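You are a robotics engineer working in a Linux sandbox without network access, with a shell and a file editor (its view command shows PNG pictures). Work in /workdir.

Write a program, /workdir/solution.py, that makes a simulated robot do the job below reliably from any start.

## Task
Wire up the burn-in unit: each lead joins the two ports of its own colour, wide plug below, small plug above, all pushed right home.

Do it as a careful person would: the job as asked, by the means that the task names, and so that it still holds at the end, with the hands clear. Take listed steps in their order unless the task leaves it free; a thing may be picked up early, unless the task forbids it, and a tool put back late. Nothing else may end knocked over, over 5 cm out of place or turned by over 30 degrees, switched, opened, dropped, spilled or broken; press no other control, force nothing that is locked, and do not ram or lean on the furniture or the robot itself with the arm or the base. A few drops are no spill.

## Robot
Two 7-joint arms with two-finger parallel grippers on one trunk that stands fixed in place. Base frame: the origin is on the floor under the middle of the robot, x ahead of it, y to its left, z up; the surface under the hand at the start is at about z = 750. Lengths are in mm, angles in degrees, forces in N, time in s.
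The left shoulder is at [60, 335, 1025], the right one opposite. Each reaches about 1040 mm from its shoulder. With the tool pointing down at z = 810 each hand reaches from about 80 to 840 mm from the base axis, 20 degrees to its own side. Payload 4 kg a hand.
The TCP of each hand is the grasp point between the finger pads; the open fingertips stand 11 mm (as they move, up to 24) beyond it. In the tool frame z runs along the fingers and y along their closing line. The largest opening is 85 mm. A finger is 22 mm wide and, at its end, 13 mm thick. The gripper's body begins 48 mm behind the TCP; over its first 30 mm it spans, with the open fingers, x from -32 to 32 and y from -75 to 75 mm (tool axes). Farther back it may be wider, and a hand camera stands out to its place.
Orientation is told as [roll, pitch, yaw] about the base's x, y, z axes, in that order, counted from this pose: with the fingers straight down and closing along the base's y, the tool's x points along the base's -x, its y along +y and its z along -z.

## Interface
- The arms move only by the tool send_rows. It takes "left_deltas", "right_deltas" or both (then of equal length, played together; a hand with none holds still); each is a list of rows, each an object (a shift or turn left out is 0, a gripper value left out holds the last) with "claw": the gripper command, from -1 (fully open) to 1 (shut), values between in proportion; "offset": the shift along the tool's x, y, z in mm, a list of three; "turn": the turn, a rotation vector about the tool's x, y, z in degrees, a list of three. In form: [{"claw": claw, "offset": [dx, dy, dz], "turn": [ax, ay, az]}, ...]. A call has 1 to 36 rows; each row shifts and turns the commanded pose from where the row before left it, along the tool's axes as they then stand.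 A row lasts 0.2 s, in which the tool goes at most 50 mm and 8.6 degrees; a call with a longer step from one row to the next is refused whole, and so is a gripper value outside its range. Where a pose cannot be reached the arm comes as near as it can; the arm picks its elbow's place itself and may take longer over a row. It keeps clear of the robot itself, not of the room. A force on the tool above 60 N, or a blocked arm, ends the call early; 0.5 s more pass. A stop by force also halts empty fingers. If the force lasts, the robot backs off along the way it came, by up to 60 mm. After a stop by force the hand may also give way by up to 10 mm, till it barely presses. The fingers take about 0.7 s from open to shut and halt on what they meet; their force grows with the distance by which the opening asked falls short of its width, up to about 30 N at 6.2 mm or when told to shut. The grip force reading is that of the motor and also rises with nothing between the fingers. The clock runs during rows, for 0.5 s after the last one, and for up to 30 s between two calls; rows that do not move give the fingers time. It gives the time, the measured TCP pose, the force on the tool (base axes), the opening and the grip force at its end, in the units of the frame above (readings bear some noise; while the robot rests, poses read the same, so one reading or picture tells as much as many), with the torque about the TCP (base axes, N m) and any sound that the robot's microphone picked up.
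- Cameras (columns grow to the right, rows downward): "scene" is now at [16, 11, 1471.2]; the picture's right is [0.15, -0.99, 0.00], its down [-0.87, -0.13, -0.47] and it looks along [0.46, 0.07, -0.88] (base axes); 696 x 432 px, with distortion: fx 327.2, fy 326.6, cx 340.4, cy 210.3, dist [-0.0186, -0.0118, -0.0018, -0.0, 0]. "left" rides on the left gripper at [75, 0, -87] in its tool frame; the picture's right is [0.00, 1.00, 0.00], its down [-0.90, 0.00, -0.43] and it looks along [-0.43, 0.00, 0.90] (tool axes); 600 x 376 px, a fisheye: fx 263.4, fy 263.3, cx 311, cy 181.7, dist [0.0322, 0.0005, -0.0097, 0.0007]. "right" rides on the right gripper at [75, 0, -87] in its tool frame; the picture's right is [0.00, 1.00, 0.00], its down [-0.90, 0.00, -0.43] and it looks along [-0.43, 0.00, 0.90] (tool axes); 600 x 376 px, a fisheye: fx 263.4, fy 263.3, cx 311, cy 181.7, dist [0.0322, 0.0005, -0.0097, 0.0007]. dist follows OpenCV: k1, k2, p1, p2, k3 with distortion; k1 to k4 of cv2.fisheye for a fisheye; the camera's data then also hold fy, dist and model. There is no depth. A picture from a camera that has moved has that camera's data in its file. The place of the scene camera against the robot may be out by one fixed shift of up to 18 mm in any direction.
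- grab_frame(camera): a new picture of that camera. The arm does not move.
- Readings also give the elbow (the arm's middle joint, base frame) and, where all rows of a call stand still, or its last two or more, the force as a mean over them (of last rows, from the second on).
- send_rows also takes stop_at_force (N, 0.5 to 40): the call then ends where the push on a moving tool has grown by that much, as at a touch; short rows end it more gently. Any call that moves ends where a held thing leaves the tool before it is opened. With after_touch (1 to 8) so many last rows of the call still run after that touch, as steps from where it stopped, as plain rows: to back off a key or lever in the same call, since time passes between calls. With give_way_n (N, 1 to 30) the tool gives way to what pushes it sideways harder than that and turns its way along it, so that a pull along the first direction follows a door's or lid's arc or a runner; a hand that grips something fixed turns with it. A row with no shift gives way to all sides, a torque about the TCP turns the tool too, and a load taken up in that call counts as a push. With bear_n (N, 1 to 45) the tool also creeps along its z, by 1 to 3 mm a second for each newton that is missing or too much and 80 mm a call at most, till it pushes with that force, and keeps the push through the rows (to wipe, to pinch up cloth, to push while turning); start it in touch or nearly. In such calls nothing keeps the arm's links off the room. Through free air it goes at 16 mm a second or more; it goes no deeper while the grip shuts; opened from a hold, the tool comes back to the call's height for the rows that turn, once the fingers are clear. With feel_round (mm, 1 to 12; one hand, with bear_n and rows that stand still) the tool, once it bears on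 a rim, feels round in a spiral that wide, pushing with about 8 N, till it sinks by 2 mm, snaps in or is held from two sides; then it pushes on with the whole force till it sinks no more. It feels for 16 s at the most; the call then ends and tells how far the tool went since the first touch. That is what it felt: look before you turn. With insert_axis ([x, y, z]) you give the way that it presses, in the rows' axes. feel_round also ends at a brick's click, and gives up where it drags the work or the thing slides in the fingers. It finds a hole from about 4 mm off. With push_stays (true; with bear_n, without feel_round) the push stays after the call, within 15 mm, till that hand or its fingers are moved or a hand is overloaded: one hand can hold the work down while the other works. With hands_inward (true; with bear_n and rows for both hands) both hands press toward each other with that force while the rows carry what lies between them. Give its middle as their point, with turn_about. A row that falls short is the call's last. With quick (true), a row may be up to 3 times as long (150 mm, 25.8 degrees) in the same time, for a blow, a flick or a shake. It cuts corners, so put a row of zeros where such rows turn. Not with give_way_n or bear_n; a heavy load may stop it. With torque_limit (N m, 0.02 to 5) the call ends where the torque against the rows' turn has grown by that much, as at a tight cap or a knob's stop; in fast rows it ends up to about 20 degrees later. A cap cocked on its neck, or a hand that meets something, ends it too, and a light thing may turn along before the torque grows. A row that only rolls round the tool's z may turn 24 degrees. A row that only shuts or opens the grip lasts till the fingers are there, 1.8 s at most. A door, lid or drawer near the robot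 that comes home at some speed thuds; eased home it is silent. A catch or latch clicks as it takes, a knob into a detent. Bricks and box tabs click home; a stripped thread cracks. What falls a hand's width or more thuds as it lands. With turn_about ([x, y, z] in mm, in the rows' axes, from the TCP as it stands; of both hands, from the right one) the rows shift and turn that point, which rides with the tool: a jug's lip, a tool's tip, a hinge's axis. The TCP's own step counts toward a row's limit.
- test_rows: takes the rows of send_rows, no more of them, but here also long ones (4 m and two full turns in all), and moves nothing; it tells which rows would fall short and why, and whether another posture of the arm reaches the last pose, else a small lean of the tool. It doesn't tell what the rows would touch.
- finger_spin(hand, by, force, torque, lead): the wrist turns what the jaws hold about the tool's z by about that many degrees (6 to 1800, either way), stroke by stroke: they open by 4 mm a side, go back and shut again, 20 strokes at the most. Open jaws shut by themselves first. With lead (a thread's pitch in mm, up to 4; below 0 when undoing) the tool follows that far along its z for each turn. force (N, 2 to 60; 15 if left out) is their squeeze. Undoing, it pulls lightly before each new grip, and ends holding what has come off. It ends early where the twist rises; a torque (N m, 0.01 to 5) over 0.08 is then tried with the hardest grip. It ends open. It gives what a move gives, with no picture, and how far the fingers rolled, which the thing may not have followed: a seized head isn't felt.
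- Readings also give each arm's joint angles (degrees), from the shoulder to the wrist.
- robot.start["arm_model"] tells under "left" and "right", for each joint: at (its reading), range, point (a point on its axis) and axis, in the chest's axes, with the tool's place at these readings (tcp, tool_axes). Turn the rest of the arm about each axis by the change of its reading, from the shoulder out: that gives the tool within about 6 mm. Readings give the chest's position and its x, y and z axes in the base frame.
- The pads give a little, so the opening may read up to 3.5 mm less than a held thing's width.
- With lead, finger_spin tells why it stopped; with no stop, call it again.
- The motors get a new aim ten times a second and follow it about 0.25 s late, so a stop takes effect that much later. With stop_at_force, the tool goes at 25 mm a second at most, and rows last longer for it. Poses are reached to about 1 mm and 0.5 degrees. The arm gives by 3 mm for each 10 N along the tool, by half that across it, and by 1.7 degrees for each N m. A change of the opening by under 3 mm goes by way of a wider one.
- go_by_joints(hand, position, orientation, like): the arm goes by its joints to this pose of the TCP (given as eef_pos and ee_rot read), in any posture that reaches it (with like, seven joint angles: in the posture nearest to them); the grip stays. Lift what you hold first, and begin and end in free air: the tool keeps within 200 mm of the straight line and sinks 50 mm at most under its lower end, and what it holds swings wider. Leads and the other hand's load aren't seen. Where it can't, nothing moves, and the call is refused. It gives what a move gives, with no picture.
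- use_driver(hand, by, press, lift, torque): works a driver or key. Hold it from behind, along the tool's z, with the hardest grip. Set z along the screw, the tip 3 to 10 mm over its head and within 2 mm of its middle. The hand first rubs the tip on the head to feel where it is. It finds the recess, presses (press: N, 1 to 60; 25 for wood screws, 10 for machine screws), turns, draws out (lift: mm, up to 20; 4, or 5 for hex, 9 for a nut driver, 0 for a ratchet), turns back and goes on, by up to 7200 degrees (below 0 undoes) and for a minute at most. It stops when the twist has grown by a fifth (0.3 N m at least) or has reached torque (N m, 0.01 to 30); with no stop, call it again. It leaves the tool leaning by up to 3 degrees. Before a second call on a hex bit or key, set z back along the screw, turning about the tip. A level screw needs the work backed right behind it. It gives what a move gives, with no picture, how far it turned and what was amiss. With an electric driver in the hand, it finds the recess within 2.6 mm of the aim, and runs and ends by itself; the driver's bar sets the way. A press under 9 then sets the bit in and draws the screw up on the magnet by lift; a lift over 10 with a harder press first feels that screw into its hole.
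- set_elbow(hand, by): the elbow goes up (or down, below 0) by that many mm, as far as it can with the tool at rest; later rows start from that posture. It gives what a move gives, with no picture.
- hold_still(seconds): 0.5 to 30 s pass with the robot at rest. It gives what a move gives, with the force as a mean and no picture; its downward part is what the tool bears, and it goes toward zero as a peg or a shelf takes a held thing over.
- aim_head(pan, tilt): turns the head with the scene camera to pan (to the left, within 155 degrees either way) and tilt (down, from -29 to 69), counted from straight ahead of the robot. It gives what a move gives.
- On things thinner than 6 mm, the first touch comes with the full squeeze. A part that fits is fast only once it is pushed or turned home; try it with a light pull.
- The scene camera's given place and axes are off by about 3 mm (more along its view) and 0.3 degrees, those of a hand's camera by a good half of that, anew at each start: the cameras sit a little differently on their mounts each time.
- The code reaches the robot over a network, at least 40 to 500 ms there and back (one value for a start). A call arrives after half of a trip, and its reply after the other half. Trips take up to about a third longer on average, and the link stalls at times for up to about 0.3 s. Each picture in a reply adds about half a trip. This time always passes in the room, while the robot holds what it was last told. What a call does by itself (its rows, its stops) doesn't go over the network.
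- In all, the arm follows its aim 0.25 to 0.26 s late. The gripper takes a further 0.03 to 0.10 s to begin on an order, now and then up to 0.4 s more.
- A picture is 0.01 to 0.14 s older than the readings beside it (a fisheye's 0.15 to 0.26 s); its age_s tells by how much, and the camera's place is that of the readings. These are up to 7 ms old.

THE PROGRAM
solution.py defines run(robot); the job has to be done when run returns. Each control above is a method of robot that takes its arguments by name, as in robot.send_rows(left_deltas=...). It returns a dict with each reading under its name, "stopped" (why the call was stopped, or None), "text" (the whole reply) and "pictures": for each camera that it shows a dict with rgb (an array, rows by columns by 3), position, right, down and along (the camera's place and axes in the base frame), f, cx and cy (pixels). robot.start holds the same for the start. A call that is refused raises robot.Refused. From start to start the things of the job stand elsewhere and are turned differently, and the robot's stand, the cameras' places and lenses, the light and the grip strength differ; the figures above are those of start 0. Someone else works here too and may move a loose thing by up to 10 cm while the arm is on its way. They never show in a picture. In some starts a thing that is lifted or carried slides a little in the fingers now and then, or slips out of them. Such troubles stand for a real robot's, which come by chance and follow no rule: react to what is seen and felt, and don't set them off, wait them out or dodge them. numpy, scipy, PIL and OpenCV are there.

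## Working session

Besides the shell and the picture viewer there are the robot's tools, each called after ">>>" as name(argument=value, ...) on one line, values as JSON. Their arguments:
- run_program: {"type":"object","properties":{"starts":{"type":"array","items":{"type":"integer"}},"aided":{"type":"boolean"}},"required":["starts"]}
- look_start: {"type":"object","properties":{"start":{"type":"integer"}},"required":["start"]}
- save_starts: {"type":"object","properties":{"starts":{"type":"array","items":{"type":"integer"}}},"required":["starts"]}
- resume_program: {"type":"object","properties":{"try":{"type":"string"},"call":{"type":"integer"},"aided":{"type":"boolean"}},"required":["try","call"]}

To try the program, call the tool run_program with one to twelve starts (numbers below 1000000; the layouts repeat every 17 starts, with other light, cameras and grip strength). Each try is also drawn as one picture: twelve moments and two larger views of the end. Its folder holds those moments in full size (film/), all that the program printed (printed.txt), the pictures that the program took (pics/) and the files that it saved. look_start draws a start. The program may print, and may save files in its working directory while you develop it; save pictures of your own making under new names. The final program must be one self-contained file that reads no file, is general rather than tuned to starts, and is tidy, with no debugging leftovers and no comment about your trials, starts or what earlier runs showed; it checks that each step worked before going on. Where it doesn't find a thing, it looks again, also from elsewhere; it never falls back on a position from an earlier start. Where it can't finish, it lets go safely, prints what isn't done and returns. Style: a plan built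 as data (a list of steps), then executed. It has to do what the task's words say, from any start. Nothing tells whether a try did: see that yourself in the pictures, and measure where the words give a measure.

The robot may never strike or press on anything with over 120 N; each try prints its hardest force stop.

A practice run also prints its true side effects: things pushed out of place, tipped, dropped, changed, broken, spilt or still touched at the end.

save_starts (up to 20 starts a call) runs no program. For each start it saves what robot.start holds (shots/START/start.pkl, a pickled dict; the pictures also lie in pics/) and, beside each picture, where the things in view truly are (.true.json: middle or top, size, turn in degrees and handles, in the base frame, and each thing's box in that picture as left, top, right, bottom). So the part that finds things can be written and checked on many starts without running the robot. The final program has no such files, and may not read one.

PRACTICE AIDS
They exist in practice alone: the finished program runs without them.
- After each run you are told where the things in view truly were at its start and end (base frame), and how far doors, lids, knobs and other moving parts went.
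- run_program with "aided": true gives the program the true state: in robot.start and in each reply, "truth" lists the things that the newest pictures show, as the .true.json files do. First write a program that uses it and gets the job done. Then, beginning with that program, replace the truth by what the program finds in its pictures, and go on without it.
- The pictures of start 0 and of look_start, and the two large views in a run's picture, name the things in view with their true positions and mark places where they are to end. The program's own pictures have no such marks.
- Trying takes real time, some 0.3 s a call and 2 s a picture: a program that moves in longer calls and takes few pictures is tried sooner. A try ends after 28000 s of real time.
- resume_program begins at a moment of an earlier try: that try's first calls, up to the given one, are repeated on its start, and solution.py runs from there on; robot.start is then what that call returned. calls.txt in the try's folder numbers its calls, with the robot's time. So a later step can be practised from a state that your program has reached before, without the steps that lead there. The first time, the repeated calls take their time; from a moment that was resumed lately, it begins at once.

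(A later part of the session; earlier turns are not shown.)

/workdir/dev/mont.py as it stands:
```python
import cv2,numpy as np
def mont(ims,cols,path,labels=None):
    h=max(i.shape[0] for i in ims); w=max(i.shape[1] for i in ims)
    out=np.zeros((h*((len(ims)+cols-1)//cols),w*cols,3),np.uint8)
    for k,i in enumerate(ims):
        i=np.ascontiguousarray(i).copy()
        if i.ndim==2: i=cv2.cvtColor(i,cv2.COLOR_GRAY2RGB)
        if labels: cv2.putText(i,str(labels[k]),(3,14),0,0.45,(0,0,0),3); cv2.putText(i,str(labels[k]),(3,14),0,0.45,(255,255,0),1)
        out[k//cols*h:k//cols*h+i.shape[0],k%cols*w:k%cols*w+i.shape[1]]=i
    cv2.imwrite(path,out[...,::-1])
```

```bash
cd /workdir; cat > dev/p1_head.py <<'EOF'
"""Wire up the burn-in unit: every lead into the two ports of its colour.

The unit is found with the head camera and measured with the hand cameras. The
plan is a list of steps, one for each plug. A step finds its plug, works out a
grip that keeps clear of the other cables, pushes the plug home and checks it.
Lengths are in mm, angles in degrees and forces in N, in the base frame.
"""
from dataclasses import dataclass, field

import cv2
import numpy as np
from scipy.ndimage import gaussian_filter1d, map_coordinates
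from scipy.optimize import least_squares, linear_sum_assignment
from scipy.spatial.transform import Rotation

TABLE_Z = 750.0
COLOURS = {
    "red": (190, 32, 30), "orange": (215, 105, 25), "yellow": (205, 180, 25),
    "green": (42, 140, 42), "blue": (28, 72, 180), "purple": (108, 45, 150),
    "white": (205, 205, 205), "black": (32, 33, 35),
}
NAMES = list(COLOURS)

# The unit, in its own frame: x into it, y to the left, z up from the table.
PORT_Y = 245.0 - 70.0 * np.arange(8)
PORT_XZ = {"wide": (0.0, 32.0), "small": (55.0, 92.0)}
LABEL_HALF = (21.0, 15.0)
UNIT_HALF_WIDTH = 292.0
UNIT_TIERS = ((0.0, 58.0), (55.0, 118.0))
PORTS = np.array([[x, y, z] for x, z in PORT_XZ.values() for y in PORT_Y])

TOOL_DOWN = np.diag([-1.0, 1.0, -1.0])
UP = np.array([0.0, 0.0, 1.0])


# ---------------------------------------------------------------- geometry

def turn(yaw=0.0, pitch=0.0, roll=0.0):
    return Rotation.from_euler("xyz", [roll, pitch, yaw], degrees=True).as_matrix()


def tool_pose(yaw=0.0, pitch=0.0, roll=0.0):
    return turn(yaw, pitch, roll) @ TOOL_DOWN


def wrap(angle):
    return (angle + 180.0) % 360.0 - 180.0


def heading(vector):
    return float(np.degrees(np.arctan2(vector[1], vector[0])))


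def grid(*axes):
    return np.stack(np.meshgrid(*axes, indexing="ij"), -1)


class View:
    """A picture with its camera; the fix corrects how the camera sits on its mount."""

    def __init__(self, picture, fix=np.zeros(6)):
        self.picture = picture
        self.rgb = picture["rgb"]
        axes = np.stack([picture["right"], picture["down"], picture["along"]], 1)
        self.centre = picture["position"] + axes @ fix[:3]
        self.axes = axes @ Rotation.from_rotvec(fix[3:], degrees=True).as_matrix()

    def project(self, points):
        x, y, z = np.moveaxis((points - self.centre) @ self.axes, -1, 0)
        lens, k = self.picture, self.picture["dist"]
        if lens["model"] == "fisheye":
            r = np.maximum(np.hypot(x, y), 1e-9)
            t = np.arctan2(r, z)
            t2 = t * t
            scale = t * (1 + t2 * (k[0] + t2 * (k[1] + t2 * (k[2] + t2 * k[3])))) / r
            a, b = x * scale, y * scale
        else:
            x, y = x / np.maximum(z, 1.0), y / np.maximum(z, 1.0)
            r2 = np.minimum(x * x + y * y, 3.0)
            scale = 1 + r2 * (k[0] + r2 * (k[1] + r2 * k[4]))
            a = x * scale + 2 * k[2] * x * y + k[3] * (r2 + 2 * x * x)
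            b = y * scale + k[2] * (r2 + 2 * y * y) + 2 * k[3] * x * y
        return np.stack([lens["f"] * a + lens["cx"], lens["fy"] * b + lens["cy"]], -1)

    def sample(self, image, points, outside=0.0):
        """The values of an image where the points show in this view."""
        uv = self.project(points).astype(np.float32)
        flat = uv.reshape(-1, 2)
        padded = np.resize(flat, (-(-len(flat) // 1000), 1000, 2))
        values = cv2.remap(image.astype(np.float32), padded, None, cv2.INTER_LINEAR,
                           borderMode=cv2.BORDER_CONSTANT, borderValue=(outside,) * 4)
        return values.reshape(-1, *image.shape[2:])[:len(flat)].reshape(uv.shape[:-1] + image.shape[2:])


# ---------------------------------------------------------------- the unit

@dataclass
class Unit:
    origin: np.ndarray
    yaw: float
    slots: dict = field(default_factory=dict)

    def point(self, local):
        return self.origin + np.asarray(local, float) @ turn(self.yaw).T

    def local(self, point):
        return (point - self.origin) @ turn(self.yaw)

    def port(self, colour, kind):
        x, z = PORT_XZ[kind]
        return self.point([x, PORT_Y[self.slots[colour, kind]], z])


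def find_unit(view):
    """The pose at which two rows of eight labels stand out best from a plain face."""
    step, low = 2.0, np.array([150.0, -800.0])
    plane = grid(np.arange(low[0], 1000, step), np.arange(low[1], 800, step))
    maps = []
    for _, z in PORT_XZ.values():
        points = np.dstack([plane, np.full(plane.shape[:2], TABLE_Z + z)])
        colour = np.log(cv2.blur(view.sample(view.rgb, points), (7, 3)) + 25.0)
        maps.append(colour - 0.7 * colour.mean(-1, keepdims=True))

    def scores(poses):
        cos, sin = np.cos(np.radians(poses[:, 2])), np.sin(np.radians(poses[:, 2]))

        def colour_at(tier, x, y):
            at = np.stack([poses[:, 0] + cos * x - sin * y, poses[:, 1] + sin * x + cos * y])
            i, j = np.rint((at - low[:, None]) / step).astype(int)
            return maps[tier][i.clip(0, plane.shape[0] - 1), j.clip(0, plane.shape[1] - 1)]

        total = np.zeros(len(poses))
        for k, (x, y, _) in enumerate(PORTS):
            left, right, face = (colour_at(k // 8, x, y + dy) for dy in (11, -11, 32))
            contrast = np.minimum(np.linalg.norm(left - face, axis=1), np.linalg.norm(right - face, axis=1))
            total += np.minimum(contrast, 0.6) - np.minimum(np.ptp(face, axis=1), 0.4)
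        return total / len(PORTS)

    poses = grid(np.arange(350, 800, 6.0), np.arange(-300, 300, 8.0), np.arange(-30, 30.1, 1.5)).reshape(-1, 3)
    best = poses[scores(poses).argmax()]
    poses = best + grid(np.arange(-8, 8.1), np.arange(-10, 10.1), np.arange(-2, 2.1, 0.25)).reshape(-1, 3)
    score = scores(poses)
    if score.max() < 0.15:
        return None
    x, y, yaw = poses[score > 0.93 * score.max()].mean(0)
    return Unit(np.array([x, y, TABLE_Z]), yaw)


def find_label(view, unit, port, reach):
    """The pixel of a label's middle, found from its four edges, or None if it is hidden."""
    step = 0.5
    ys = np.arange(-LABEL_HALF[0] - reach - 2, LABEL_HALF[0] + reach + 2.1, step)
    zs = np.arange(-LABEL_HALF[1] - reach - 2, LABEL_HALF[1] + reach + 2.1, step)
    points = unit.point(port + grid([0.0], ys, zs)[0])
    uv = view.project(points)
    size = np.linalg.norm(uv[0, 0] - uv[0, -1]) / np.ptp(zs), np.linalg.norm(uv[0, 0] - uv[-1, 0]) / np.ptp(ys)
    if min(size) < 0.45 or np.abs(uv - [300, 188]).max((0, 1)).__gt__([250, 186]).any():
        return None
    patch = cv2.GaussianBlur(view.sample(view.rgb, points), (0, 0), 1.0)
    half = [int(h / step) for h in LABEL_HALF]
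    across = np.linalg.norm(cv2.blur(np.gradient(patch, axis=0), (2 * half[1] - 11, 1)), axis=2)
    upward = np.linalg.norm(cv2.blur(np.gradient(patch, axis=1), (1, 2 * half[0] - 11)), axis=2)
    i, j = slice(half[0], -half[0]), slice(half[1], -half[1])
    edges = np.stack([across[2 * half[0]:, j], across[:-2 * half[0], j],
                      upward[i, 2 * half[1]:], upward[i, :-2 * half[1]]])
    score = np.sqrt(edges).sum(0)
    a, b = np.unravel_index(score.argmax(), score.shape)
    if not (0 < a < score.shape[0] - 1 and 0 < b < score.shape[1] - 1):
        return None
    if edges[:, a, b].min() < max(2.0, 0.3 * edges[:, a, b].max()):
        return None
    da = 0.5 * (score[a + 1, b] - score[a - 1, b]) / (2 * score[a, b] - score[a + 1, b] - score[a - 1, b])
    db = 0.5 * (score[a, b + 1] - score[a, b - 1]) / (2 * score[a, b] - score[a, b + 1] - score[a, b - 1])
    shift = [0.0, ys[a + half[0]] + da * step, zs[b + half[1]] + db * step]
    return view.project(unit.point(port + shift))
EOF
cat > dev/t_unit.py <<'EOF'
import sys,pickle,time; sys.path.insert(0,'dev')
from p1_head import *; from mont import *
ims=[]
for i in range(17):
    s=pickle.load(open('shots/%d/start.pkl'%i,'rb'))
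    v=View(s['pictures']['scene']); t=time.time(); u=find_unit(v)
    print(i,u and (u.origin.round(0),round(u.yaw,1)),round(time.time()-t,1))
    im=v.rgb.copy()
    if u:
        uv=v.project(u.point(PORTS))
        for p in uv: cv2.circle(im,tuple(p.round().astype(int)),2,(255,0,255),-1)
        c=uv.mean(0).astype(int); ims.append(im[max(0,c[1]-60):c[1]+60,c[0]-150:c[0]+150])
mont(ims,4,'v/a.png')
EOF
python3 dev/t_unit.py
```

```text
0 (array([481., 102., 750.]), np.float64(-0.7)) 1.8
1 (array([544., -12., 750.]), np.float64(-0.2)) 1.3
2 (array([535., -72., 750.]), np.float64(0.5)) 1.3
3 (array([584.,  21., 750.]), np.float64(1.0)) 1.2
4 (array([645., -61., 750.]), np.float64(-0.3)) 1.2
5 (array([533., -28., 750.]), np.float64(0.2)) 1.2
6 (array([532.,  46., 750.]), np.float64(-0.2)) 1.2
7 (array([483.,  51., 750.]), np.float64(-0.3)) 1.2
8 (array([483., -84., 750.]), np.float64(0.3)) 1.2
9 (array([586., -57., 750.]), np.float64(0.3)) 1.2
10 (array([ 483., -133.,  750.]), np.float64(0.7)) 1.2
11 (array([485.,  25., 750.]), np.float64(0.7)) 1.2
12 (array([533.,  37., 750.]), np.float64(-0.5)) 1.2
13 (array([545.,  37., 750.]), np.float64(-0.1)) 1.3
14 (array([ 490., -101.,  750.]), np.float64(0.3)) 1.4
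15 (array([535.,  -2., 750.]), np.float64(0.2)) 1.3
16 (array([ 529., -132.,  750.]), np.float64(0.4)) 1.2
```

View /workdir/v/a.png

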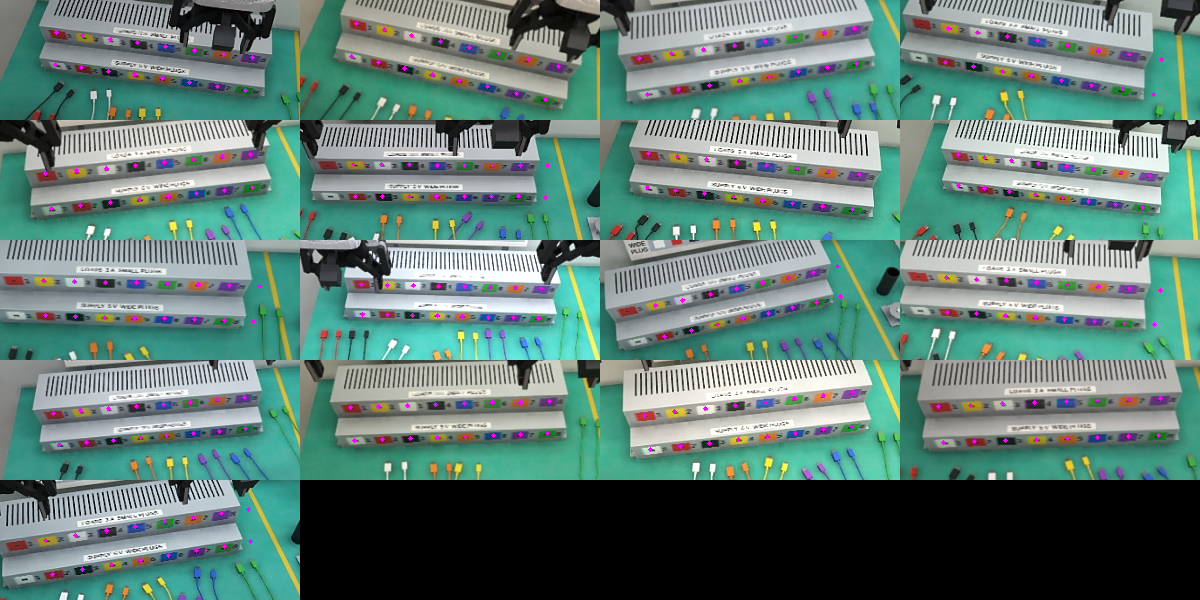

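```bash
cd /workdir; python3 - <<'EOF'
s=open('dev/p1_head.py').read()
s=s.replace("""            left, right, face = (colour_at(k // 8, x, y + dy) for dy in (11, -11, 32))
            contrast = np.minimum(np.linalg.norm(left - face, axis=1), np.linalg.norm(right - face, axis=1))
            total += np.minimum(contrast, 0.6) - np.minimum(np.ptp(face, axis=1), 0.4)
""","""            left, right, face, beyond = (colour_at(k // 8, x, y + dy) for dy in (11, -11, 32, -36))
            contrast = np.minimum(np.linalg.norm(left - face, axis=1), np.linalg.norm(right - face, axis=1))
            total += np.minimum(contrast, 0.6) - 0.7 * (np.ptp(face, axis=1) + np.ptp(beyond, axis=1))
""").replace("score.max() < 0.15","score.max() < 0.05").replace("poses[score > 0.93 * score.max()]","poses[score > score.max() - 0.02]").replace("    x, y, yaw = poses[","    print(score.max())\n    x, y, yaw = poses[")
s=s.replace("np.abs(uv - [300, 188]).max((0, 1)).__gt__([250, 186]).any()","(np.abs(uv - [300, 188]) > [250, 186]).any()")
open('dev/p1_head.py','w').write(s)
EOF
python3 dev/t_unit.py | paste - -
```

```text
0.3128023585304618	0 (array([482., 102., 750.]), np.float64(-0.6)) 2.1
0.37609573639929295	1 (array([546., -12., 750.]), np.float64(-0.3)) 1.7
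0.3375443061813712	2 (array([536., -72., 750.]), np.float64(0.5)) 1.7
0.34867089288309216	3 (array([585.,  91., 750.]), np.float64(0.3)) 1.8
0.33458936400711536	4 (array([647., -61., 750.]), np.float64(-0.2)) 1.8
0.32679060474038124	5 (array([535.,  42., 750.]), np.float64(-0.4)) 1.8
0.36292782612144947	6 (array([533.,  46., 750.]), np.float64(-0.2)) 1.8
0.298911162186414	7 (array([483.,  51., 750.]), np.float64(-0.3)) 1.8
0.3122593490406871	8 (array([485., -14., 750.]), np.float64(-0.3)) 1.9
0.24770729802548885	9 (array([587., -57., 750.]), np.float64(0.4)) 2.0
0.3367932387627661	10 (array([483., -63., 750.]), np.float64(0.1)) 1.9
0.380328350700438	11 (array([486.,  95., 750.]), np.float64(0.3)) 2.3
0.25096859969198704	12 (array([533.,  37., 750.]), np.float64(-0.4)) 2.1
0.33975306060165167	13 (array([546.,  37., 750.]), np.float64(-0.0)) 2.3
0.4121939102187753	14 (array([ 491., -102.,  750.]), np.float64(0.4)) 2.4
0.41300370870158076	15 (array([537.,  -2., 750.]), np.float64(0.1)) 2.0
0.2788102775812149	16 (array([530., -63., 750.]), np.float64(-0.2)) 2.2
```

```bash
cd /workdir; sed -i '/print(score.max())/d' dev/p1_head.py; sed -i 's/score.max() < 0.05/score.max() < 0.12/' dev/p1_head.py
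cat > dev/p2_cal.py <<'EOF'


def measure_unit(pictures, unit):
    """Fit the unit's pose and the seat of each hand's camera to the labels in the pictures."""
    hands = list(pictures)

    def unpack(x):
        fixes = {name: x[4 + 6 * i:10 + 6 * i] for i, name in enumerate(hands)}
        return Unit(unit.origin + x[:3], unit.yaw + x[3]), fixes

    def errors(x):
        moved, fixes = unpack(x)
        seen = [View(picture, fixes[name]).project(moved.point(ports)) - pixels
                for name, picture, ports, pixels in sightings]
        return np.concatenate(seen).ravel()

    x = np.zeros(4 + 6 * len(hands))
    spread = np.array([20, 20, 1.0, 3] + [1.7, 1.7, 1.7, 0.2, 0.2, 0.2] * len(hands))
    for reach in (27.0, 6.0, 3.0):
        moved, fixes = unpack(x)
        sightings = []
        for name in hands:
            for picture in pictures[name]:
                view = View(picture, fixes[name])
                found = [(port, find_label(view, moved, port, reach)) for port in PORTS]
                found = [pair for pair in found if pair[1] is not None]
                if found:
                    sightings.append((name, picture, *map(np.array, zip(*found))))
        if sum(len(s[2]) for s in sightings) < 12:
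            return None
        for scale in (reach / 2, 0.7):
            x = least_squares(lambda x: np.concatenate([errors(x), 0.5 * x / spread]), x,
                              loss="cauchy", f_scale=scale).x
    miss = np.hypot(*errors(x).reshape(-1, 2).T)
    if (miss < 1.5).sum() < max(24, 0.7 * len(miss)):
        return None
    return unpack(x)


def read_port_colours(views, unit):
    """Which port of each row has which colour."""
    slots = {}
    spots = grid([0.0], [-16.0, -12.0, 12.0, 16.0], [-8.0, 0.0, 8.0]).reshape(-1, 3)
    face = grid([0.0], [25.0, 28.0], [-8.0, 0.0, 8.0]).reshape(-1, 3)
    wanted = np.log(np.array(list(COLOURS.values())) / 125.0 + 0.2)
    for kind, ports in zip(PORT_XZ, PORTS.reshape(2, 8, 3)):
        cost = np.zeros((8, 8))
        for i, port in enumerate(ports):
            shades = [np.median(view.sample(view.rgb, unit.point(port + spots)), 0)
                      / (np.median(view.sample(view.rgb, unit.point(port + face)), 0) + 1)
                      for view in views if find_label(view, unit, port, 3.0) is not None]
            if shades:
                cost[i] = np.linalg.norm(np.log(np.median(shades, 0) + 0.2) - wanted, axis=1)
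        for i, j in zip(*linear_sum_assignment(cost)):
            slots[NAMES[j], kind] = int(i)
    return slots
EOF
cat > dev/p5_hand.py <<'EOF'


# ---------------------------------------------------------------- the hands

class Hand:
    """One arm with its gripper and camera."""

    def __init__(self, robot, name, heard):
        self.robot, self.name, self.heard = robot, name, heard
        self.side = 1.0 if name == "left" else -1.0
        self.fix = np.zeros(6)
        self.note(robot.start)

    def note(self, reply, target=None):
        """Take in a reply, and keep track of the pose that the arm is being told to hold."""
        self.stopped = reply["stopped"]
        self.position = np.array(reply[self.name + "_eef_pos"], float)
        self.axes = tool_pose(*reply[self.name + "_ee_rot"][::-1])
        self.width = reply[self.name + "_width"]
        self.force = np.array(reply.get(self.name + "_mean force", reply[self.name + "_force"]), float)
        self.joints = np.array(reply[self.name + "_joint angles"], float)
        self.sounds = " ".join(line for line in reply["text"].splitlines() if line.startswith("heard"))
        self.heard.append(self.sounds)
        self.aim = self.position, self.axes
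        if target is not None and not self.stopped:
            miss = self.position - target[0]
            if np.linalg.norm(self.force) > 3.5:
                self.aim = target
            elif np.linalg.norm(miss) < 2.0:
                self.aim = target[0] + 0.3 * miss, self.axes

    def rows(self, poses, step):
        rows, (position, axes) = [], self.aim
        for to_position, to_axes in poses:
            shift = to_position - position
            twist = Rotation.from_matrix(axes.T @ to_axes).as_rotvec(degrees=True)
            count = int(np.ceil(max(1, np.linalg.norm(shift) / step, np.linalg.norm(twist) / 8.0)))
            for i in range(count):
                now = axes @ Rotation.from_rotvec(twist * i / count, degrees=True).as_matrix()
                rows.append({"offset": (shift @ now / count).tolist(), "turn": (twist / count).tolist()})
            position, axes = to_position, to_axes
        return rows

    def send(self, rows, target=None, **options):
        for first in range(0, len(rows), 36):
            reply = self.robot.send_rows(**{self.name + "_deltas": rows[first:first + 36]}, **options)
            self.note(reply, target)
            if self.stopped:
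                return False
        return True

    def move(self, *poses, step=45.0, opening=None, rest=0, **options):
        """Go through the poses, each (position, axes); False if the move was stopped."""
        rows = self.rows(poses, step) + [{} for _ in range(rest)]
        if opening is not None:
            rows[0]["claw"] = 1.0 - opening / 42.5
        return self.send(rows, poses[-1], **options)

    def set_opening(self, opening):
        self.send([{"claw": 1.0 - opening / 42.5}], self.aim)

    def look(self):
        return View(self.robot.grab_frame(camera=self.name)["pictures"][self.name], self.fix)
EOF
cat > dev/collect.py <<'EOF'

import pickle
def run(robot):
    heard = []
    hands = [Hand(robot, n, heard) for n in ("left", "right")]
    def park(h): h.move((np.array([300, 420*h.side, 1080.]), tool_pose(30*h.side)))
    for h in hands: park(h)
    robot.aim_head(pan=0, tilt=58)
    robot.hold_still(seconds=0.5)
    scene = robot.grab_frame(camera="scene")["pictures"]["scene"]
    unit = find_unit(View(scene)); print(unit)
    out = dict(scene=scene, unit=(unit.origin, unit.yaw), cal={}, high=[], near=[], truth=robot.start.get("truth"))
    for h in hands:
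        s = h.side; out["cal"][h.name] = []
        for x, y, z, yaw, pitch in [(-70, 170, 170, 0, -20), (-70, 170, 130, 35, -20), (-70, 130, 130, -35, -20), (-60, 100, 110, 0, -40), (-70, 100, 110, 0, 0)]:
            h.move((unit.point([x, y*s, z]), tool_pose(unit.yaw + yaw*s, pitch)), rest=1)
            out["cal"][h.name].append(h.look().picture); print(h.position, h.joints)
        for y in (40, 150, 260):
            for dx, dy, z in ((-40, 40, 120), (-40, -40, 120), (-100, 0, 100)):
                h.move((unit.point([dx, (y+dy)*s, z]), tool_pose(unit.yaw)), rest=1)
                out["near"].append((h.name, h.look().picture))
        h.move((unit.point([-90, 150*s, 220]), tool_pose(unit.yaw)), rest=1)
        out["high"].append((h.name, h.look().picture))
        park(h)
    pickle.dump(out, open("data.pkl", "wb"))
EOF
cat dev/p1_head.py dev/p2_cal.py dev/p5_hand.py dev/collect.py > solution.py
```

```text
(no output)
```

>>> run_program(starts=[5,11,4], aided=true)

```text
start 5: the program ran to its end; ended at 74 s after 67 calls; force stops 0; side effects: none; picture: runs/007_start5/film.png
truly, at the start (base frame, mm): red test lead middle [392.0, 367.0, 752.0]; red wide plug middle [505.0, 373.0, 754.0], turned -97.0 degrees; red small plug middle [500.0, 333.0, 753.0], turned -97.0 degrees; black test lead middle [334.0, 287.0, 752.0]; black wide plug middle [447.0, 281.0, 754.0], turned -103.0 degrees; black small plug middle [438.0, 242.0, 753.0], turned -103.0 degrees; white test lead middle [326.0, 170.0, 753.0]; white wide plug middle [423.0, 218.0, 754.0], turned 125.0 degrees; white small plug middle [436.0, 158.0, 755.0], turned 79.0 degrees; orange test lead middle [379.0, 125.0, 752.0]; orange wide plug middle [491.0, 144.0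, 754.0], turned -90.0 degrees; orange small plug middle [489.0, 104.0, 753.0], turned -90.0 degrees; yellow test lead middle [367.0, -21.0, 754.0]; yellow wide plug middle [476.0, 9.0, 754.0], turned -90.0 degrees; yellow small plug middle [480.0, -34.0, 754.0], turned -83.0 degrees; purple test lead middle [397.0, -25.0, 753.0]
truly, at the end (base frame, mm): red test lead middle [392.0, 367.0, 752.0]; red wide plug middle [505.0, 373.0, 754.0], turned -97.0 degrees; red small plug middle [500.0, 333.0, 753.0], turned -97.0 degrees; black test lead middle [334.0, 287.0, 752.0]; black wide plug middle [447.0, 281.0, 754.0], turned -103.0 degrees; black small plug middle [438.0, 242.0, 753.0], turned -103.0 degrees; white test lead middle [326.0, 170.0, 753.0]; white wide plug middle [423.0, 218.0, 754.0], turned 125.0 degrees; white small plug middle [436.0, 158.0, 755.0], turned 79.0 degrees; orange test lead middle [379.0, 125.0, 752.0]; orange wide plug middle [491.0, 144.0, 754.0], turned -90.0 degrees; orange small plug middle [489.0, 104.0, 753.0], turned -90.0 degrees; yellow test lead middle [367.0, -21.0, 754.0]; yellow wide plug middle [476.0, 9.0, 754.0], turned -90.0 degrees; yellow small plug middle [480.0, -34.0, 754.0], turned -83.0 degrees; purple test lead middle [397.0, -25.0, 753.0]
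Unit(origin=array([534.92      ,  41.40666667, 750.        ]), yaw=np.float64(-0.38666666666666666), slots={})
[467.9 211.  918. ] [144.6 -34.3 102.  122.3  64.3  51.4 101.6]
[464.  214.1 880.1] [164.  -35.2 119.7 119.3  64.7  56.5  62.1]
[465.8 171.7 879.5] [142.8 -47.3  98.7 124.4  72.8  47.2 130.5]
[475.8 141.7 860.3] [172.3 -48.4 112.9 136.9 109.9  69.7  46.1]
[465.8 141.4 859.7] [160.1 -58.8 100.1 103.7  60.9  74.3 103.5]
[ 466.6 -130.8  919.6] [ 37.6  18.1   5.4 114.8  17.5  31.5 133. ]
[ 462.5 -126.2  882. ] [ 51.9  27.7  17.  108.9  17.6  39.6  94.2]
[464.3 -86.8 880. ] [ 14.4  24.7 -20.5 116.6  21.3  21.1 164.2]
[473.9 -57.5 859.5] [ 87.4  40.2  51.4 125.6  18.3  -0.9 110.1]
[463.6 -58.2 859.9] [ 35.3  35.2   2.5  94.1  -2.   50.7 147.7]

start 11: the program ran to its end; ended at 94 s after 67 calls; force stops 0; side effects: none; picture: runs/007_start11/film.png
truly, at the start (base frame, mm): red test lead middle [318.0, 389.0, 752.0]; red wide plug middle [429.0, 409.0, 754.0], turned -90.0 degrees; red small plug middle [429.0, 369.0, 753.0], turned -90.0 degrees; black test lead middle [273.0, 247.0, 754.0]; black wide plug middle [363.0, 316.0, 754.0], turned -63.0 degrees; black small plug middle [382.0, 280.0, 754.0], turned -63.0 degrees; white test lead middle [336.0, 281.0, 752.0]; white wide plug middle [449.0, 294.0, 754.0], turned -92.0 degrees; white small plug middle [446.0, 254.0, 753.0], turned -93.0 degrees; orange test lead middle [304.0, 191.0, 752.0]; orange wide plug middle [415.0, 164.0, 754.0], turned -111.0 degrees; orange small plug middle [397.0, 128.0, 753.0], turned -116.0 degrees; yellow test lead middle [282.0, 79.0, 752.0]; yellow wide plug middle [395.0, 77.0, 754.0], turned -101.0 degrees; yellow small plug middle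 [388.0, 38.0, 753.0], turned -101.0 degrees; purple test lead middle [303.0, -83.0, 752.0]
truly, at the end (base frame, mm): red test lead middle [318.0, 389.0, 752.0]; red wide plug middle [429.0, 409.0, 754.0], turned -90.0 degrees; red small plug middle [429.0, 369.0, 753.0], turned -90.0 degrees; black test lead middle [273.0, 247.0, 754.0]; black wide plug middle [363.0, 316.0, 754.0], turned -63.0 degrees; black small plug middle [382.0, 280.0, 754.0], turned -63.0 degrees; white test lead middle [336.0, 281.0, 752.0]; white wide plug middle [449.0, 294.0, 754.0], turned -92.0 degrees; white small plug middle [446.0, 254.0, 753.0], turned -93.0 degrees; orange test lead middle [304.0, 191.0, 752.0]; orange wide plug middle [415.0, 164.0, 754.0], turned -111.0 degrees; orange small plug middle [397.0, 128.0, 753.0], turned -116.0 degrees; yellow test lead middle [282.0, 79.0, 752.0]; yellow wide plug middle [395.0, 77.0, 754.0], turned -101.0 degrees; yellow small plug middle [388.0, 38.0, 753.0], turned -101.0 degrees; purple test lead middle [303.0, -83.0, 752.0]
Unit(origin=array([485.55384615,  95.51538462, 750.        ]), yaw=np.float64(0.18846153846153846), slots={})
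[413.8 265.3 920.5] [  81.    42.   105.5  132.7  -61.5   56.6 -122.9]
[413.7 265.  879.3] [  81.5   60.3  104.   131.   -64.7   61.2 -162.5]
[415.3 225.2 880.4] [ 69.2  37.4  88.3 135.  -72.5  55.8 -79.8]
[422.7 204.2 866.4] [  -6.8   24.3  -43.8  144.6  -61.2  -32.5 -133.1]
[414.9 195.2 860.3] [ -17.9   37.2  -56.4  113.7 -140.1  -50.9  -60.4]
[417.6 -75.1 920.2] [ 43.2  17.7  -2.2 115.4  25.7  35.1 115.4]
[415.9 -74.6 879.9] [ 54.6  27.9   7.1 108.   24.   44.6  79.5]
[415.4 -35.3 880.6] [ 24.6  23.7 -21.2 118.6  31.1  21.5 145.6]
[425.3  -3.9 860. ] [ 96.6  40.4  48.7 122.   34.4   9.1  85.6]
[415.4  -4.9 861.3] [ 41.4  34.6  -1.3  95.    0.9  50.2 137.4]

start 4: the program ran to its end; ended at 68 s after 67 calls; force stops 0; side effects: none; picture: runs/007_start4/film.png
truly, at the start (base frame, mm): red test lead middle [455.0, 218.0, 752.0]; red wide plug middle [559.0, 263.0, 754.0], turned -77.0 degrees; red small plug middle [568.0, 224.0, 753.0], turned -77.0 degrees; black test lead middle [401.0, 92.0, 752.0]; black wide plug middle [497.0, 153.0, 754.0], turned -68.0 degrees; black small plug middle [512.0, 116.0, 753.0], turned -68.0 degrees; white test lead middle [479.0, 112.0, 755.0]; white wide plug middle [590.0, 99.0, 754.0], turned -107.0 degrees; white small plug middle [579.0, 61.0, 753.0], turned -107.0 degrees; orange test lead middle [436.0, -56.0, 753.0]; orange wide plug middle [535.0, 5.0, 754.0], turned -66.0 degrees; orange small plug middle [543.0, -31.0, 753.0], turned -69.0 degrees; yellow test lead middle [464.0, -111.0, 753.0]; yellow wide plug middle [575.0, -96.0, 754.0], turned -89.0 degrees; yellow small plug middle [575.0, -136.0, 753.0], turned -92.0 degrees; purple test lead middle [431.0, -221.0, 752.0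]
truly, at the end (base frame, mm): red test lead middle [455.0, 218.0, 752.0]; red wide plug middle [559.0, 263.0, 754.0], turned -77.0 degrees; red small plug middle [568.0, 224.0, 753.0], turned -77.0 degrees; black test lead middle [401.0, 92.0, 752.0]; black wide plug middle [497.0, 153.0, 754.0], turned -68.0 degrees; black small plug middle [512.0, 116.0, 753.0], turned -68.0 degrees; white test lead middle [479.0, 112.0, 755.0]; white wide plug middle [590.0, 99.0, 754.0], turned -107.0 degrees; white small plug middle [579.0, 61.0, 753.0], turned -107.0 degrees; orange test lead middle [436.0, -56.0, 753.0]; orange wide plug middle [535.0, 5.0, 754.0], turned -66.0 degrees; orange small plug middle [543.0, -31.0, 753.0], turned -69.0 degrees; yellow test lead middle [464.0, -111.0, 753.0]; yellow wide plug middle [575.0, -96.0, 754.0], turned -89.0 degrees; yellow small plug middle [575.0, -136.0, 753.0], turned -92.0 degrees; purple test lead middle [431.0, -221.0, 752.0]
Unit(origin=array([646.77142857, -61.68979592, 750.        ]), yaw=np.float64(0.2816326530612245), slots={})
[576.8 110.3 917.5] [ 17.5  31.2 -16.4  94.8  29.6  41.2 129.3]
[575.8 106.7 880.6] [31.2 38.4 -3.6 87.5 27.6 50.2 93.7]
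[576.3  66.5 880.8] [  3.7  38.8 -34.1  95.5  33.6  34.2 161.7]
[586.2  37.2 860.9] [ 64.6  41.7  34.2 107.7  39.7   7.2  97.6]
[576.6  37.9 860. ] [ 22.8  48.5 -13.2  68.3  10.7  64.2 143.4]
[ 578.  -231.6  918.5] [-23.7  38.5 -58.6 101.9  56.9  49.8 120.5]
[ 577.2 -233.1  879. ] [ -7.3  40.  -43.   98.8  57.1  54.4  82.1]
[ 577.1 -192.3  880.1] [-29.1  50.  -67.4 102.3  61.   46.7 154. ]
[ 586.4 -162.4  859.4] [ -7.1  44.4 -49.7 119.4 109.9  48.1  60.7]
[ 577.5 -162.4  859.3] [-12.6  58.9 -65.2  80.1  53.9  74.3 124.9]
```

```bash
cd /workdir; ls runs; cat runs/007*/printed.txt; ls -l --time-style=full-iso runs/*/data.pkl
```

```text
002_start1
003_start0
004_start0
005_start0
006_start0
007_start11
007_start4
007_start5
Unit(origin=array([485.55384615,  95.51538462, 750.        ]), yaw=np.float64(0.18846153846153846), slots={})
[413.8 265.3 920.5] [  81.    42.   105.5  132.7  -61.5   56.6 -122.9]
[413.7 265.  879.3] [  81.5   60.3  104.   131.   -64.7   61.2 -162.5]
[415.3 225.2 880.4] [ 69.2  37.4  88.3 135.  -72.5  55.8 -79.8]
[422.7 204.2 866.4] [  -6.8   24.3  -43.8  144.6  -61.2  -32.5 -133.1]
[414.9 195.2 860.3] [ -17.9   37.2  -56.4  113.7 -140.1  -50.9  -60.4]
[417.6 -75.1 920.2] [ 43.2  17.7  -2.2 115.4  25.7  35.1 115.4]
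[415.9 -74.6 879.9] [ 54.6  27.9   7.1 108.   24.   44.6  79.5]
[415.4 -35.3 880.6] [ 24.6  23.7 -21.2 118.6  31.1  21.5 145.6]
[425.3  -3.9 860. ] [ 96.6  40.4  48.7 122.   34.4   9.1  85.6]
[415.4  -4.9 861.3] [ 41.4  34.6  -1.3  95.    0.9  50.2 137.4]
Unit(origin=array([646.77142857, -61.68979592, 750.        ]), yaw=np.float64(0.2816326530612245), slots={})
[576.8 110.3 917.5] [ 17.5  31.2 -16.4  94.8  29.6  41.2 129.3]
[575.8 106.7 880.6] [31.2 38.4 -3.6 87.5 27.6 50.2 93.7]
[576.3  66.5 880.8] [  3.7  38.8 -34.1  95.5  33.6  34.2 161.7]
[586.2  37.2 860.9] [ 64.6  41.7  34.2 107.7  39.7   7.2  97.6]
[576.6  37.9 860. ] [ 22.8  48.5 -13.2  68.3  10.7  64.2 143.4]
[ 578.  -231.6  918.5] [-23.7  38.5 -58.6 101.9  56.9  49.8 120.5]
[ 577.2 -233.1  879. ] [ -7.3  40.  -43.   98.8  57.1  54.4  82.1]
[ 577.1 -192.3  880.1] [-29.1  50.  -67.4 102.3  61.   46.7 154. ]
[ 586.4 -162.4  859.4] [ -7.1  44.4 -49.7 119.4 109.9  48.1  60.7]
[ 577.5 -162.4  859.3] [-12.6  58.9 -65.2  80.1  53.9  74.3 124.9]
Unit(origin=array([534.92      ,  41.40666667, 750.        ]), yaw=np.float64(-0.38666666666666666), slots={})
[467.9 211.  918. ] [144.6 -34.3 102.  122.3  64.3  51.4 101.6]
[464.  214.1 880.1] [164.  -35.2 119.7 119.3  64.7  56.5  62.1]
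[465.8 171.7 879.5] [142.8 -47.3  98.7 124.4  72.8  47.2 130.5]
[475.8 141.7 860.3] [172.3 -48.4 112.9 136.9 109.9  69.7  46.1]
[465.8 141.4 859.7] [160.1 -58.8 100.1 103.7  60.9  74.3 103.5]
[ 466.6 -130.8  919.6] [ 37.6  18.1   5.4 114.8  17.5  31.5 133. ]
[ 462.5 -126.2  882. ] [ 51.9  27.7  17.  108.9  17.6  39.6  94.2]
[464.3 -86.8 880. ] [ 14.4  24.7 -20.5 116.6  21.3  21.1 164.2]
[473.9 -57.5 859.5] [ 87.4  40.2  51.4 125.6  18.3  -0.9 110.1]
[463.6 -58.2 859.9] [ 35.3  35.2   2.5  94.1  -2.   50.7 147.7]
-rw-r--r-- 1 agent agent 21223519 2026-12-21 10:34:10.524120917 +0000 runs/007_start11/data.pkl
-rw-r--r-- 1 agent agent 21223519 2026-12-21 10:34:00.360120917 +0000 runs/007_start4/data.pkl
-rw-r--r-- 1 agent agent 21223519 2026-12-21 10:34:07.596120917 +0000 runs/007_start5/data.pkl
```

```bash
cd /workdir; cat > dev/t_cal.py <<'EOF'
import sys,pickle,time; sys.path.insert(0,'dev')
exec(open('dev/p1_head.py').read()+open('dev/p2_cal.py').read().replace("    if (miss < 1.5)","    print(len(miss),np.percentile(miss,[50,80,95,100]).round(2),[len(s[2]) for s in sightings])\n    if (miss < 1.5)"))
from mont import *
np.set_printoptions(precision=2,suppress=True,linewidth=200)
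for st in (5,11,4):
    d=pickle.load(open(f'runs/007_start{st}/data.pkl','rb'))
    u0=Unit(*d['unit'])
    for sel in ([0,1,2,3,4],[0,1,2,4],[0,1,2]):
        t=time.time(); u,f=measure_unit({k:[v[i] for i in sel] for k,v in d['cal'].items()},u0); print(st,sel,u.origin,round(u.yaw,2),f['left'],f['right'],round(time.time()-t,1))
    for h in ('left','right'):
        u,f=measure_unit({h:d['cal'][h]},u0); print(st,h,u.origin,round(u.yaw,2),f[h])
    u,f=measure_unit(d['cal'],u0)
    u.slots=read_port_colours([View(p,f[h]) for h in f for p in d['cal'][h]],u); print(sorted((k[1],v,k[0]) for k,v in u.slots.items()))
    pickle.dump((u.origin,u.yaw,f,u.slots),open(f'runs/007_start{st}/cal.pkl','wb'))
EOF
python3 dev/t_cal.py
```

```text
74 [0.38 0.73 1.57 3.37] [9, 6, 8, 9, 4, 9, 6, 10, 9, 4]
5 [0, 1, 2, 3, 4] [540.42  40.44 750.74] 0.16 [ 2.73  2.7  -1.13 -0.05  0.03 -0.16] [ 2.51 -0.98  1.88  0.01  0.02 -0.16] 3.1
56 [0.26 0.48 1.25 2.6 ] [9, 6, 8, 4, 9, 6, 10, 4]
5 [0, 1, 2, 4] [540.49  40.72 750.95] 0.27 [ 2.82  2.47 -1.54 -0.09  0.07 -0.24] [ 2.28 -0.57  1.92  0.    0.08 -0.26] 2.5
48 [0.25 0.5  1.01 2.28] [9, 6, 8, 9, 6, 10]
5 [0, 1, 2] [540.56  40.72 750.06] 0.28 [ 2.71  1.83 -0.83 -0.1   0.09 -0.24] [ 2.42 -1.13  2.52  0.01  0.05 -0.26] 1.8
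36 [0.31 0.59 1.05 2.85] [9, 6, 8, 9, 4]
5 left [539.72  40.37 749.83] 0.02 [ 2.95  1.65 -0.84 -0.09 -0.06 -0.08]
38 [0.33 0.6  2.01 4.74] [9, 6, 10, 9, 4]
5 right [541.46  39.84 751.96] -0.1 [ 2.41  0.31  1.23  0.05 -0.12  0.02]
74 [0.38 0.73 1.57 3.37] [9, 6, 8, 9, 4, 9, 6, 10, 9, 4]
[('small', 0, 'red'), ('small', 1, 'yellow'), ('small', 2, 'white'), ('small', 3, 'black'), ('small', 4, 'blue'), ('small', 5, 'green'), ('small', 6, 'orange'), ('small', 7, 'purple'), ('wide', 0, 'white'), ('wide', 1, 'red'), ('wide', 2, 'black'), ('wide', 3, 'yellow'), ('wide', 4, 'orange'), ('wide', 5, 'blue'), ('wide', 6, 'purple'), ('wide', 7, 'green')]
75 [0.3  0.56 1.21 4.94] [10, 6, 7, 10, 4, 9, 6, 10, 9, 4]
11 [0, 1, 2, 3, 4] [489.88  89.19 749.41] -0.19 [-0.26  0.09 -0.73 -0.01 -0.18  0.15] [ 1.75  1.37  0.15 -0.05 -0.16  0.24] 2.7
56 [0.29 0.64 1.39 4.95] [10, 6, 7, 4, 9, 6, 10, 4]
11 [0, 1, 2, 4] [489.83  89.24 749.43] -0.16 [-0.34 -0.03 -0.76 -0.02 -0.15  0.15] [ 1.69  1.47  0.13 -0.04 -0.14  0.2 ] 1.9
48 [0.29 0.46 1.07 1.8 ] [10, 6, 7, 9, 6, 10]
11 [0, 1, 2] [489.81  89.21 749.48] -0.18 [-0.44  0.17 -0.78  0.   -0.14  0.18] [ 1.69  1.38  0.21 -0.05 -0.14  0.21] 1.5
37 [0.27 0.59 0.79 3.05] [10, 6, 7, 10, 4]
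11 left [490.51  89.73 749.  ] -0.01 [-0.21  0.05 -0.43  0.03 -0.06  0.02]
38 [0.32 0.41 1.42 4.83] [9, 6, 10, 9, 4]
11 right [489.41  89.17 749.96] -0.04 [ 1.44  1.71 -0.29 -0.04 -0.08  0.17]
75 [0.3  0.56 1.21 4.94] [10, 6, 7, 10, 4, 9, 6, 10, 9, 4]
[('small', 0, 'red'), ('small', 1, 'yellow'), ('small', 2, 'white'), ('small', 3, 'black'), ('small', 4, 'blue'), ('small', 5, 'green'), ('small', 6, 'orange'), ('small', 7, 'purple'), ('wide', 0, 'white'), ('wide', 1, 'red'), ('wide', 2, 'black'), ('wide', 3, 'yellow'), ('wide', 4, 'orange'), ('wide', 5, 'blue'), ('wide', 6, 'purple'), ('wide', 7, 'green')]
66 [0.56 0.86 1.64 2.01] [8, 5, 7, 10, 4, 7, 5, 8, 8, 4]
4 [0, 1, 2, 3, 4] [639.36 -59.99 749.12] -0.03 [ 1.24  1.1  -2.52  0.05  0.11 -0.12] [ 0.47 -0.48 -6.39 -0.21 -0.02  0.03] 2.4
48 [0.45 0.72 1.32 1.95] [8, 5, 7, 4, 6, 6, 8, 4]
4 [0, 1, 2, 4] [639.11 -59.77 749.06] 0.13 [ 0.88 -0.05 -2.53 -0.08  0.19 -0.2 ] [ 0.63  0.44 -6.28 -0.05  0.03  0.04] 1.9
40 [0.42 0.67 0.98 1.32] [8, 5, 7, 6, 6, 8]
4 [0, 1, 2] [639.12 -59.77 749.14] 0.12 [ 0.61  0.12 -2.83 -0.06  0.25 -0.21] [ 0.55  0.41 -6.06 -0.06  0.04  0.05] 1.5
34 [0.5  0.96 1.86 2.22] [8, 5, 7, 10, 4]
4 left [639.03 -60.91 747.39] -0.05 [ 0.67 -0.57 -1.66  0.01  0.02 -0.08]
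32 [0.28 0.46 0.65 0.79] [7, 5, 8, 8, 4]
4 right [638.88 -58.91 750.47] 0.15 [ 1.03  0.72 -7.26 -0.19  0.11 -0.1 ]
66 [0.56 0.86 1.64 2.01] [8, 5, 7, 10, 4, 7, 5, 8, 8, 4]
[('small', 0, 'red'), ('small', 1, 'yellow'), ('small', 2, 'white'), ('small', 3, 'black'), ('small', 4, 'blue'), ('small', 5, 'green'), ('small', 6, 'orange'), ('small', 7, 'purple'), ('wide', 0, 'white'), ('wide', 1, 'red'), ('wide', 2, 'black'), ('wide', 3, 'yellow'), ('wide', 4, 'orange'), ('wide', 5, 'blue'), ('wide', 6, 'purple'), ('wide', 7, 'green')]
```

```bash
cd /workdir; cat > dev/p2_cal.py <<'EOF'


def measure_unit(pictures, unit):
    """Fit the unit's place on the table and the camera's seat on its mount to the labels."""

    def unpack(x):
        return Unit(unit.origin + [x[0], x[1], 0.0], unit.yaw + x[2]), x[3:]

    def errors(x):
        moved, fix = unpack(x)
        return np.concatenate([View(picture, fix).project(moved.point(ports)) - pixels
                               for picture, ports, pixels in sightings]).ravel()

    x = np.zeros(9)
    spread = np.array([20.0, 20.0, 3.0, 2.0, 2.0, 4.0, 0.2, 0.2, 0.2])
    for reach in (27.0, 6.0, 3.0):
        moved, fix = unpack(x)
        sightings = []
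        for picture in pictures:
            found = [(port, find_label(View(picture, fix), moved, port, reach)) for port in PORTS]
            found = [pair for pair in found if pair[1] is not None]
            if found:
                sightings.append((picture, *map(np.array, zip(*found))))
        if sum(len(ports) for _, ports, _ in sightings) < 8:
            return None
        for scale in (reach / 2, 0.7):
            x = least_squares(lambda x: np.concatenate([errors(x), 0.5 * x / spread]), x,
                              loss="cauchy", f_scale=scale).x
    miss = np.hypot(*errors(x).reshape(-1, 2).T)
    if (miss < 1.5).sum() < max(16, 0.7 * len(miss)):
        return None
    return unpack(x)


def read_port_colours(views, unit):
    """Which port of each row has which colour."""
    slots = {}
    spots = grid([0.0], [-16.0, -12.0, 12.0, 16.0], [-8.0, 0.0, 8.0]).reshape(-1, 3)
    face = grid([0.0], [25.0, 28.0], [-8.0, 0.0, 8.0]).reshape(-1, 3)
    wanted = np.log(np.array(list(COLOURS.values())) / 125.0 + 0.2)
    for kind, ports in zip(PORT_XZ, PORTS.reshape(2, 8, 3)):
        cost = np.zeros((8, 8))
        for i, port in enumerate(ports):
            shades = [np.median(view.sample(view.rgb, unit.point(port + spots)), 0)
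                      / (np.median(view.sample(view.rgb, unit.point(port + face)), 0) + 1)
                      for view in views if find_label(view, unit, port, 3.0) is not None]
            if shades:
                cost[i] = np.linalg.norm(np.log(np.median(shades, 0) + 0.2) - wanted, axis=1)
        for i, j in zip(*linear_sum_assignment(cost)):
            slots[NAMES[j], kind] = int(i)
    return slots
EOF
cat > dev/t_cal.py <<'EOF'
import sys,pickle,time; sys.path.insert(0,'dev')
exec(open('dev/p1_head.py').read()+open('dev/p2_cal.py').read().replace("    if (miss < 1.5)","    print('   ',len(miss),np.percentile(miss,[50,80,95,100]).round(2),end=' ')\n    if (miss < 1.5)"))
from mont import *
np.set_printoptions(precision=2,suppress=True,linewidth=200)
ims=[]
for st in (5,11,4):
    d=pickle.load(open(f'runs/007_start{st}/data.pkl','rb'))
    u0=Unit(*d['unit']); F={}
    for h in ('left','right'):
        for sel in ([0,1,2,4],[0,1,2,3,4]):
            u,f=measure_unit([d['cal'][h][i] for i in sel],u0); print(st,h,u.origin,round(u.yaw,2),f)
        F[h]=f
    pickle.dump((u.origin,u.yaw,F),open(f'runs/007_start{st}/cal.pkl','wb'))
    ims+=[d['near'][i][1]['rgb'][::-1,::-1][110:] for i in (3,15)]
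mont(ims,2,'v/a.png')
EOF
python3 dev/t_cal.py
```

```text
    27 [0.28 0.67 1.11 2.84] 5 left [539.6   40.26 750.  ] -0.03 [ 2.91  1.68 -0.99 -0.11 -0.07 -0.04]
    36 [0.3  0.61 1.03 2.8 ] 5 left [539.74  40.38 750.  ] 0.02 [ 2.96  1.83 -0.94 -0.08 -0.06 -0.08]
    29 [0.25 0.4  1.28 2.24] 5 right [540.52  40.71 750.  ] 0.3 [ 2.26 -1.07  2.6   0.02  0.09 -0.27]
    39 [0.41 0.8  2.35 4.76] 5 right [541.51  39.76 750.  ] -0.18 [ 2.66 -1.33  2.41  0.02 -0.19  0.05]
    27 [0.35 0.63 0.91 2.97] 11 left [490.67  89.83 750.  ] 0.05 [-0.31  0.63 -1.14  0.01 -0.02 -0.01]
    37 [0.32 0.56 0.94 2.91] 11 left [490.58  89.81 750.  ] 0.0 [-0.14  0.81 -1.04  0.03 -0.05  0.02]
    29 [0.3  0.45 1.68 4.79] 11 right [488.99  89.54 750.  ] 0.12 [ 1.51  1.65 -0.28 -0.06 -0.01  0.03]
    38 [0.32 0.41 1.42 4.82] 11 right [489.41  89.17 750.  ] -0.04 [ 1.45  1.76 -0.32 -0.04 -0.08  0.17]
    23 [0.37 0.64 1.03 1.5 ] 4 left [638.91 -60.77 750.  ] 0.03 [ 0.43  0.44 -3.21 -0.13  0.08 -0.1 ]
    34 [0.64 1.01 1.79 1.94] 4 left [639.38 -61.03 750.  ] -0.17 [ 0.89  1.83 -2.88  0.02 -0.02 -0.02]Traceback (most recent call last):
  File "/workdir/dev/t_cal.py", line 11, in <module>
    u,f=measure_unit([d['cal'][h][i] for i in sel],u0); print(st,h,u.origin,round(u.yaw,2),f)
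    ^^^
TypeError: cannot unpack non-iterable NoneType object
```

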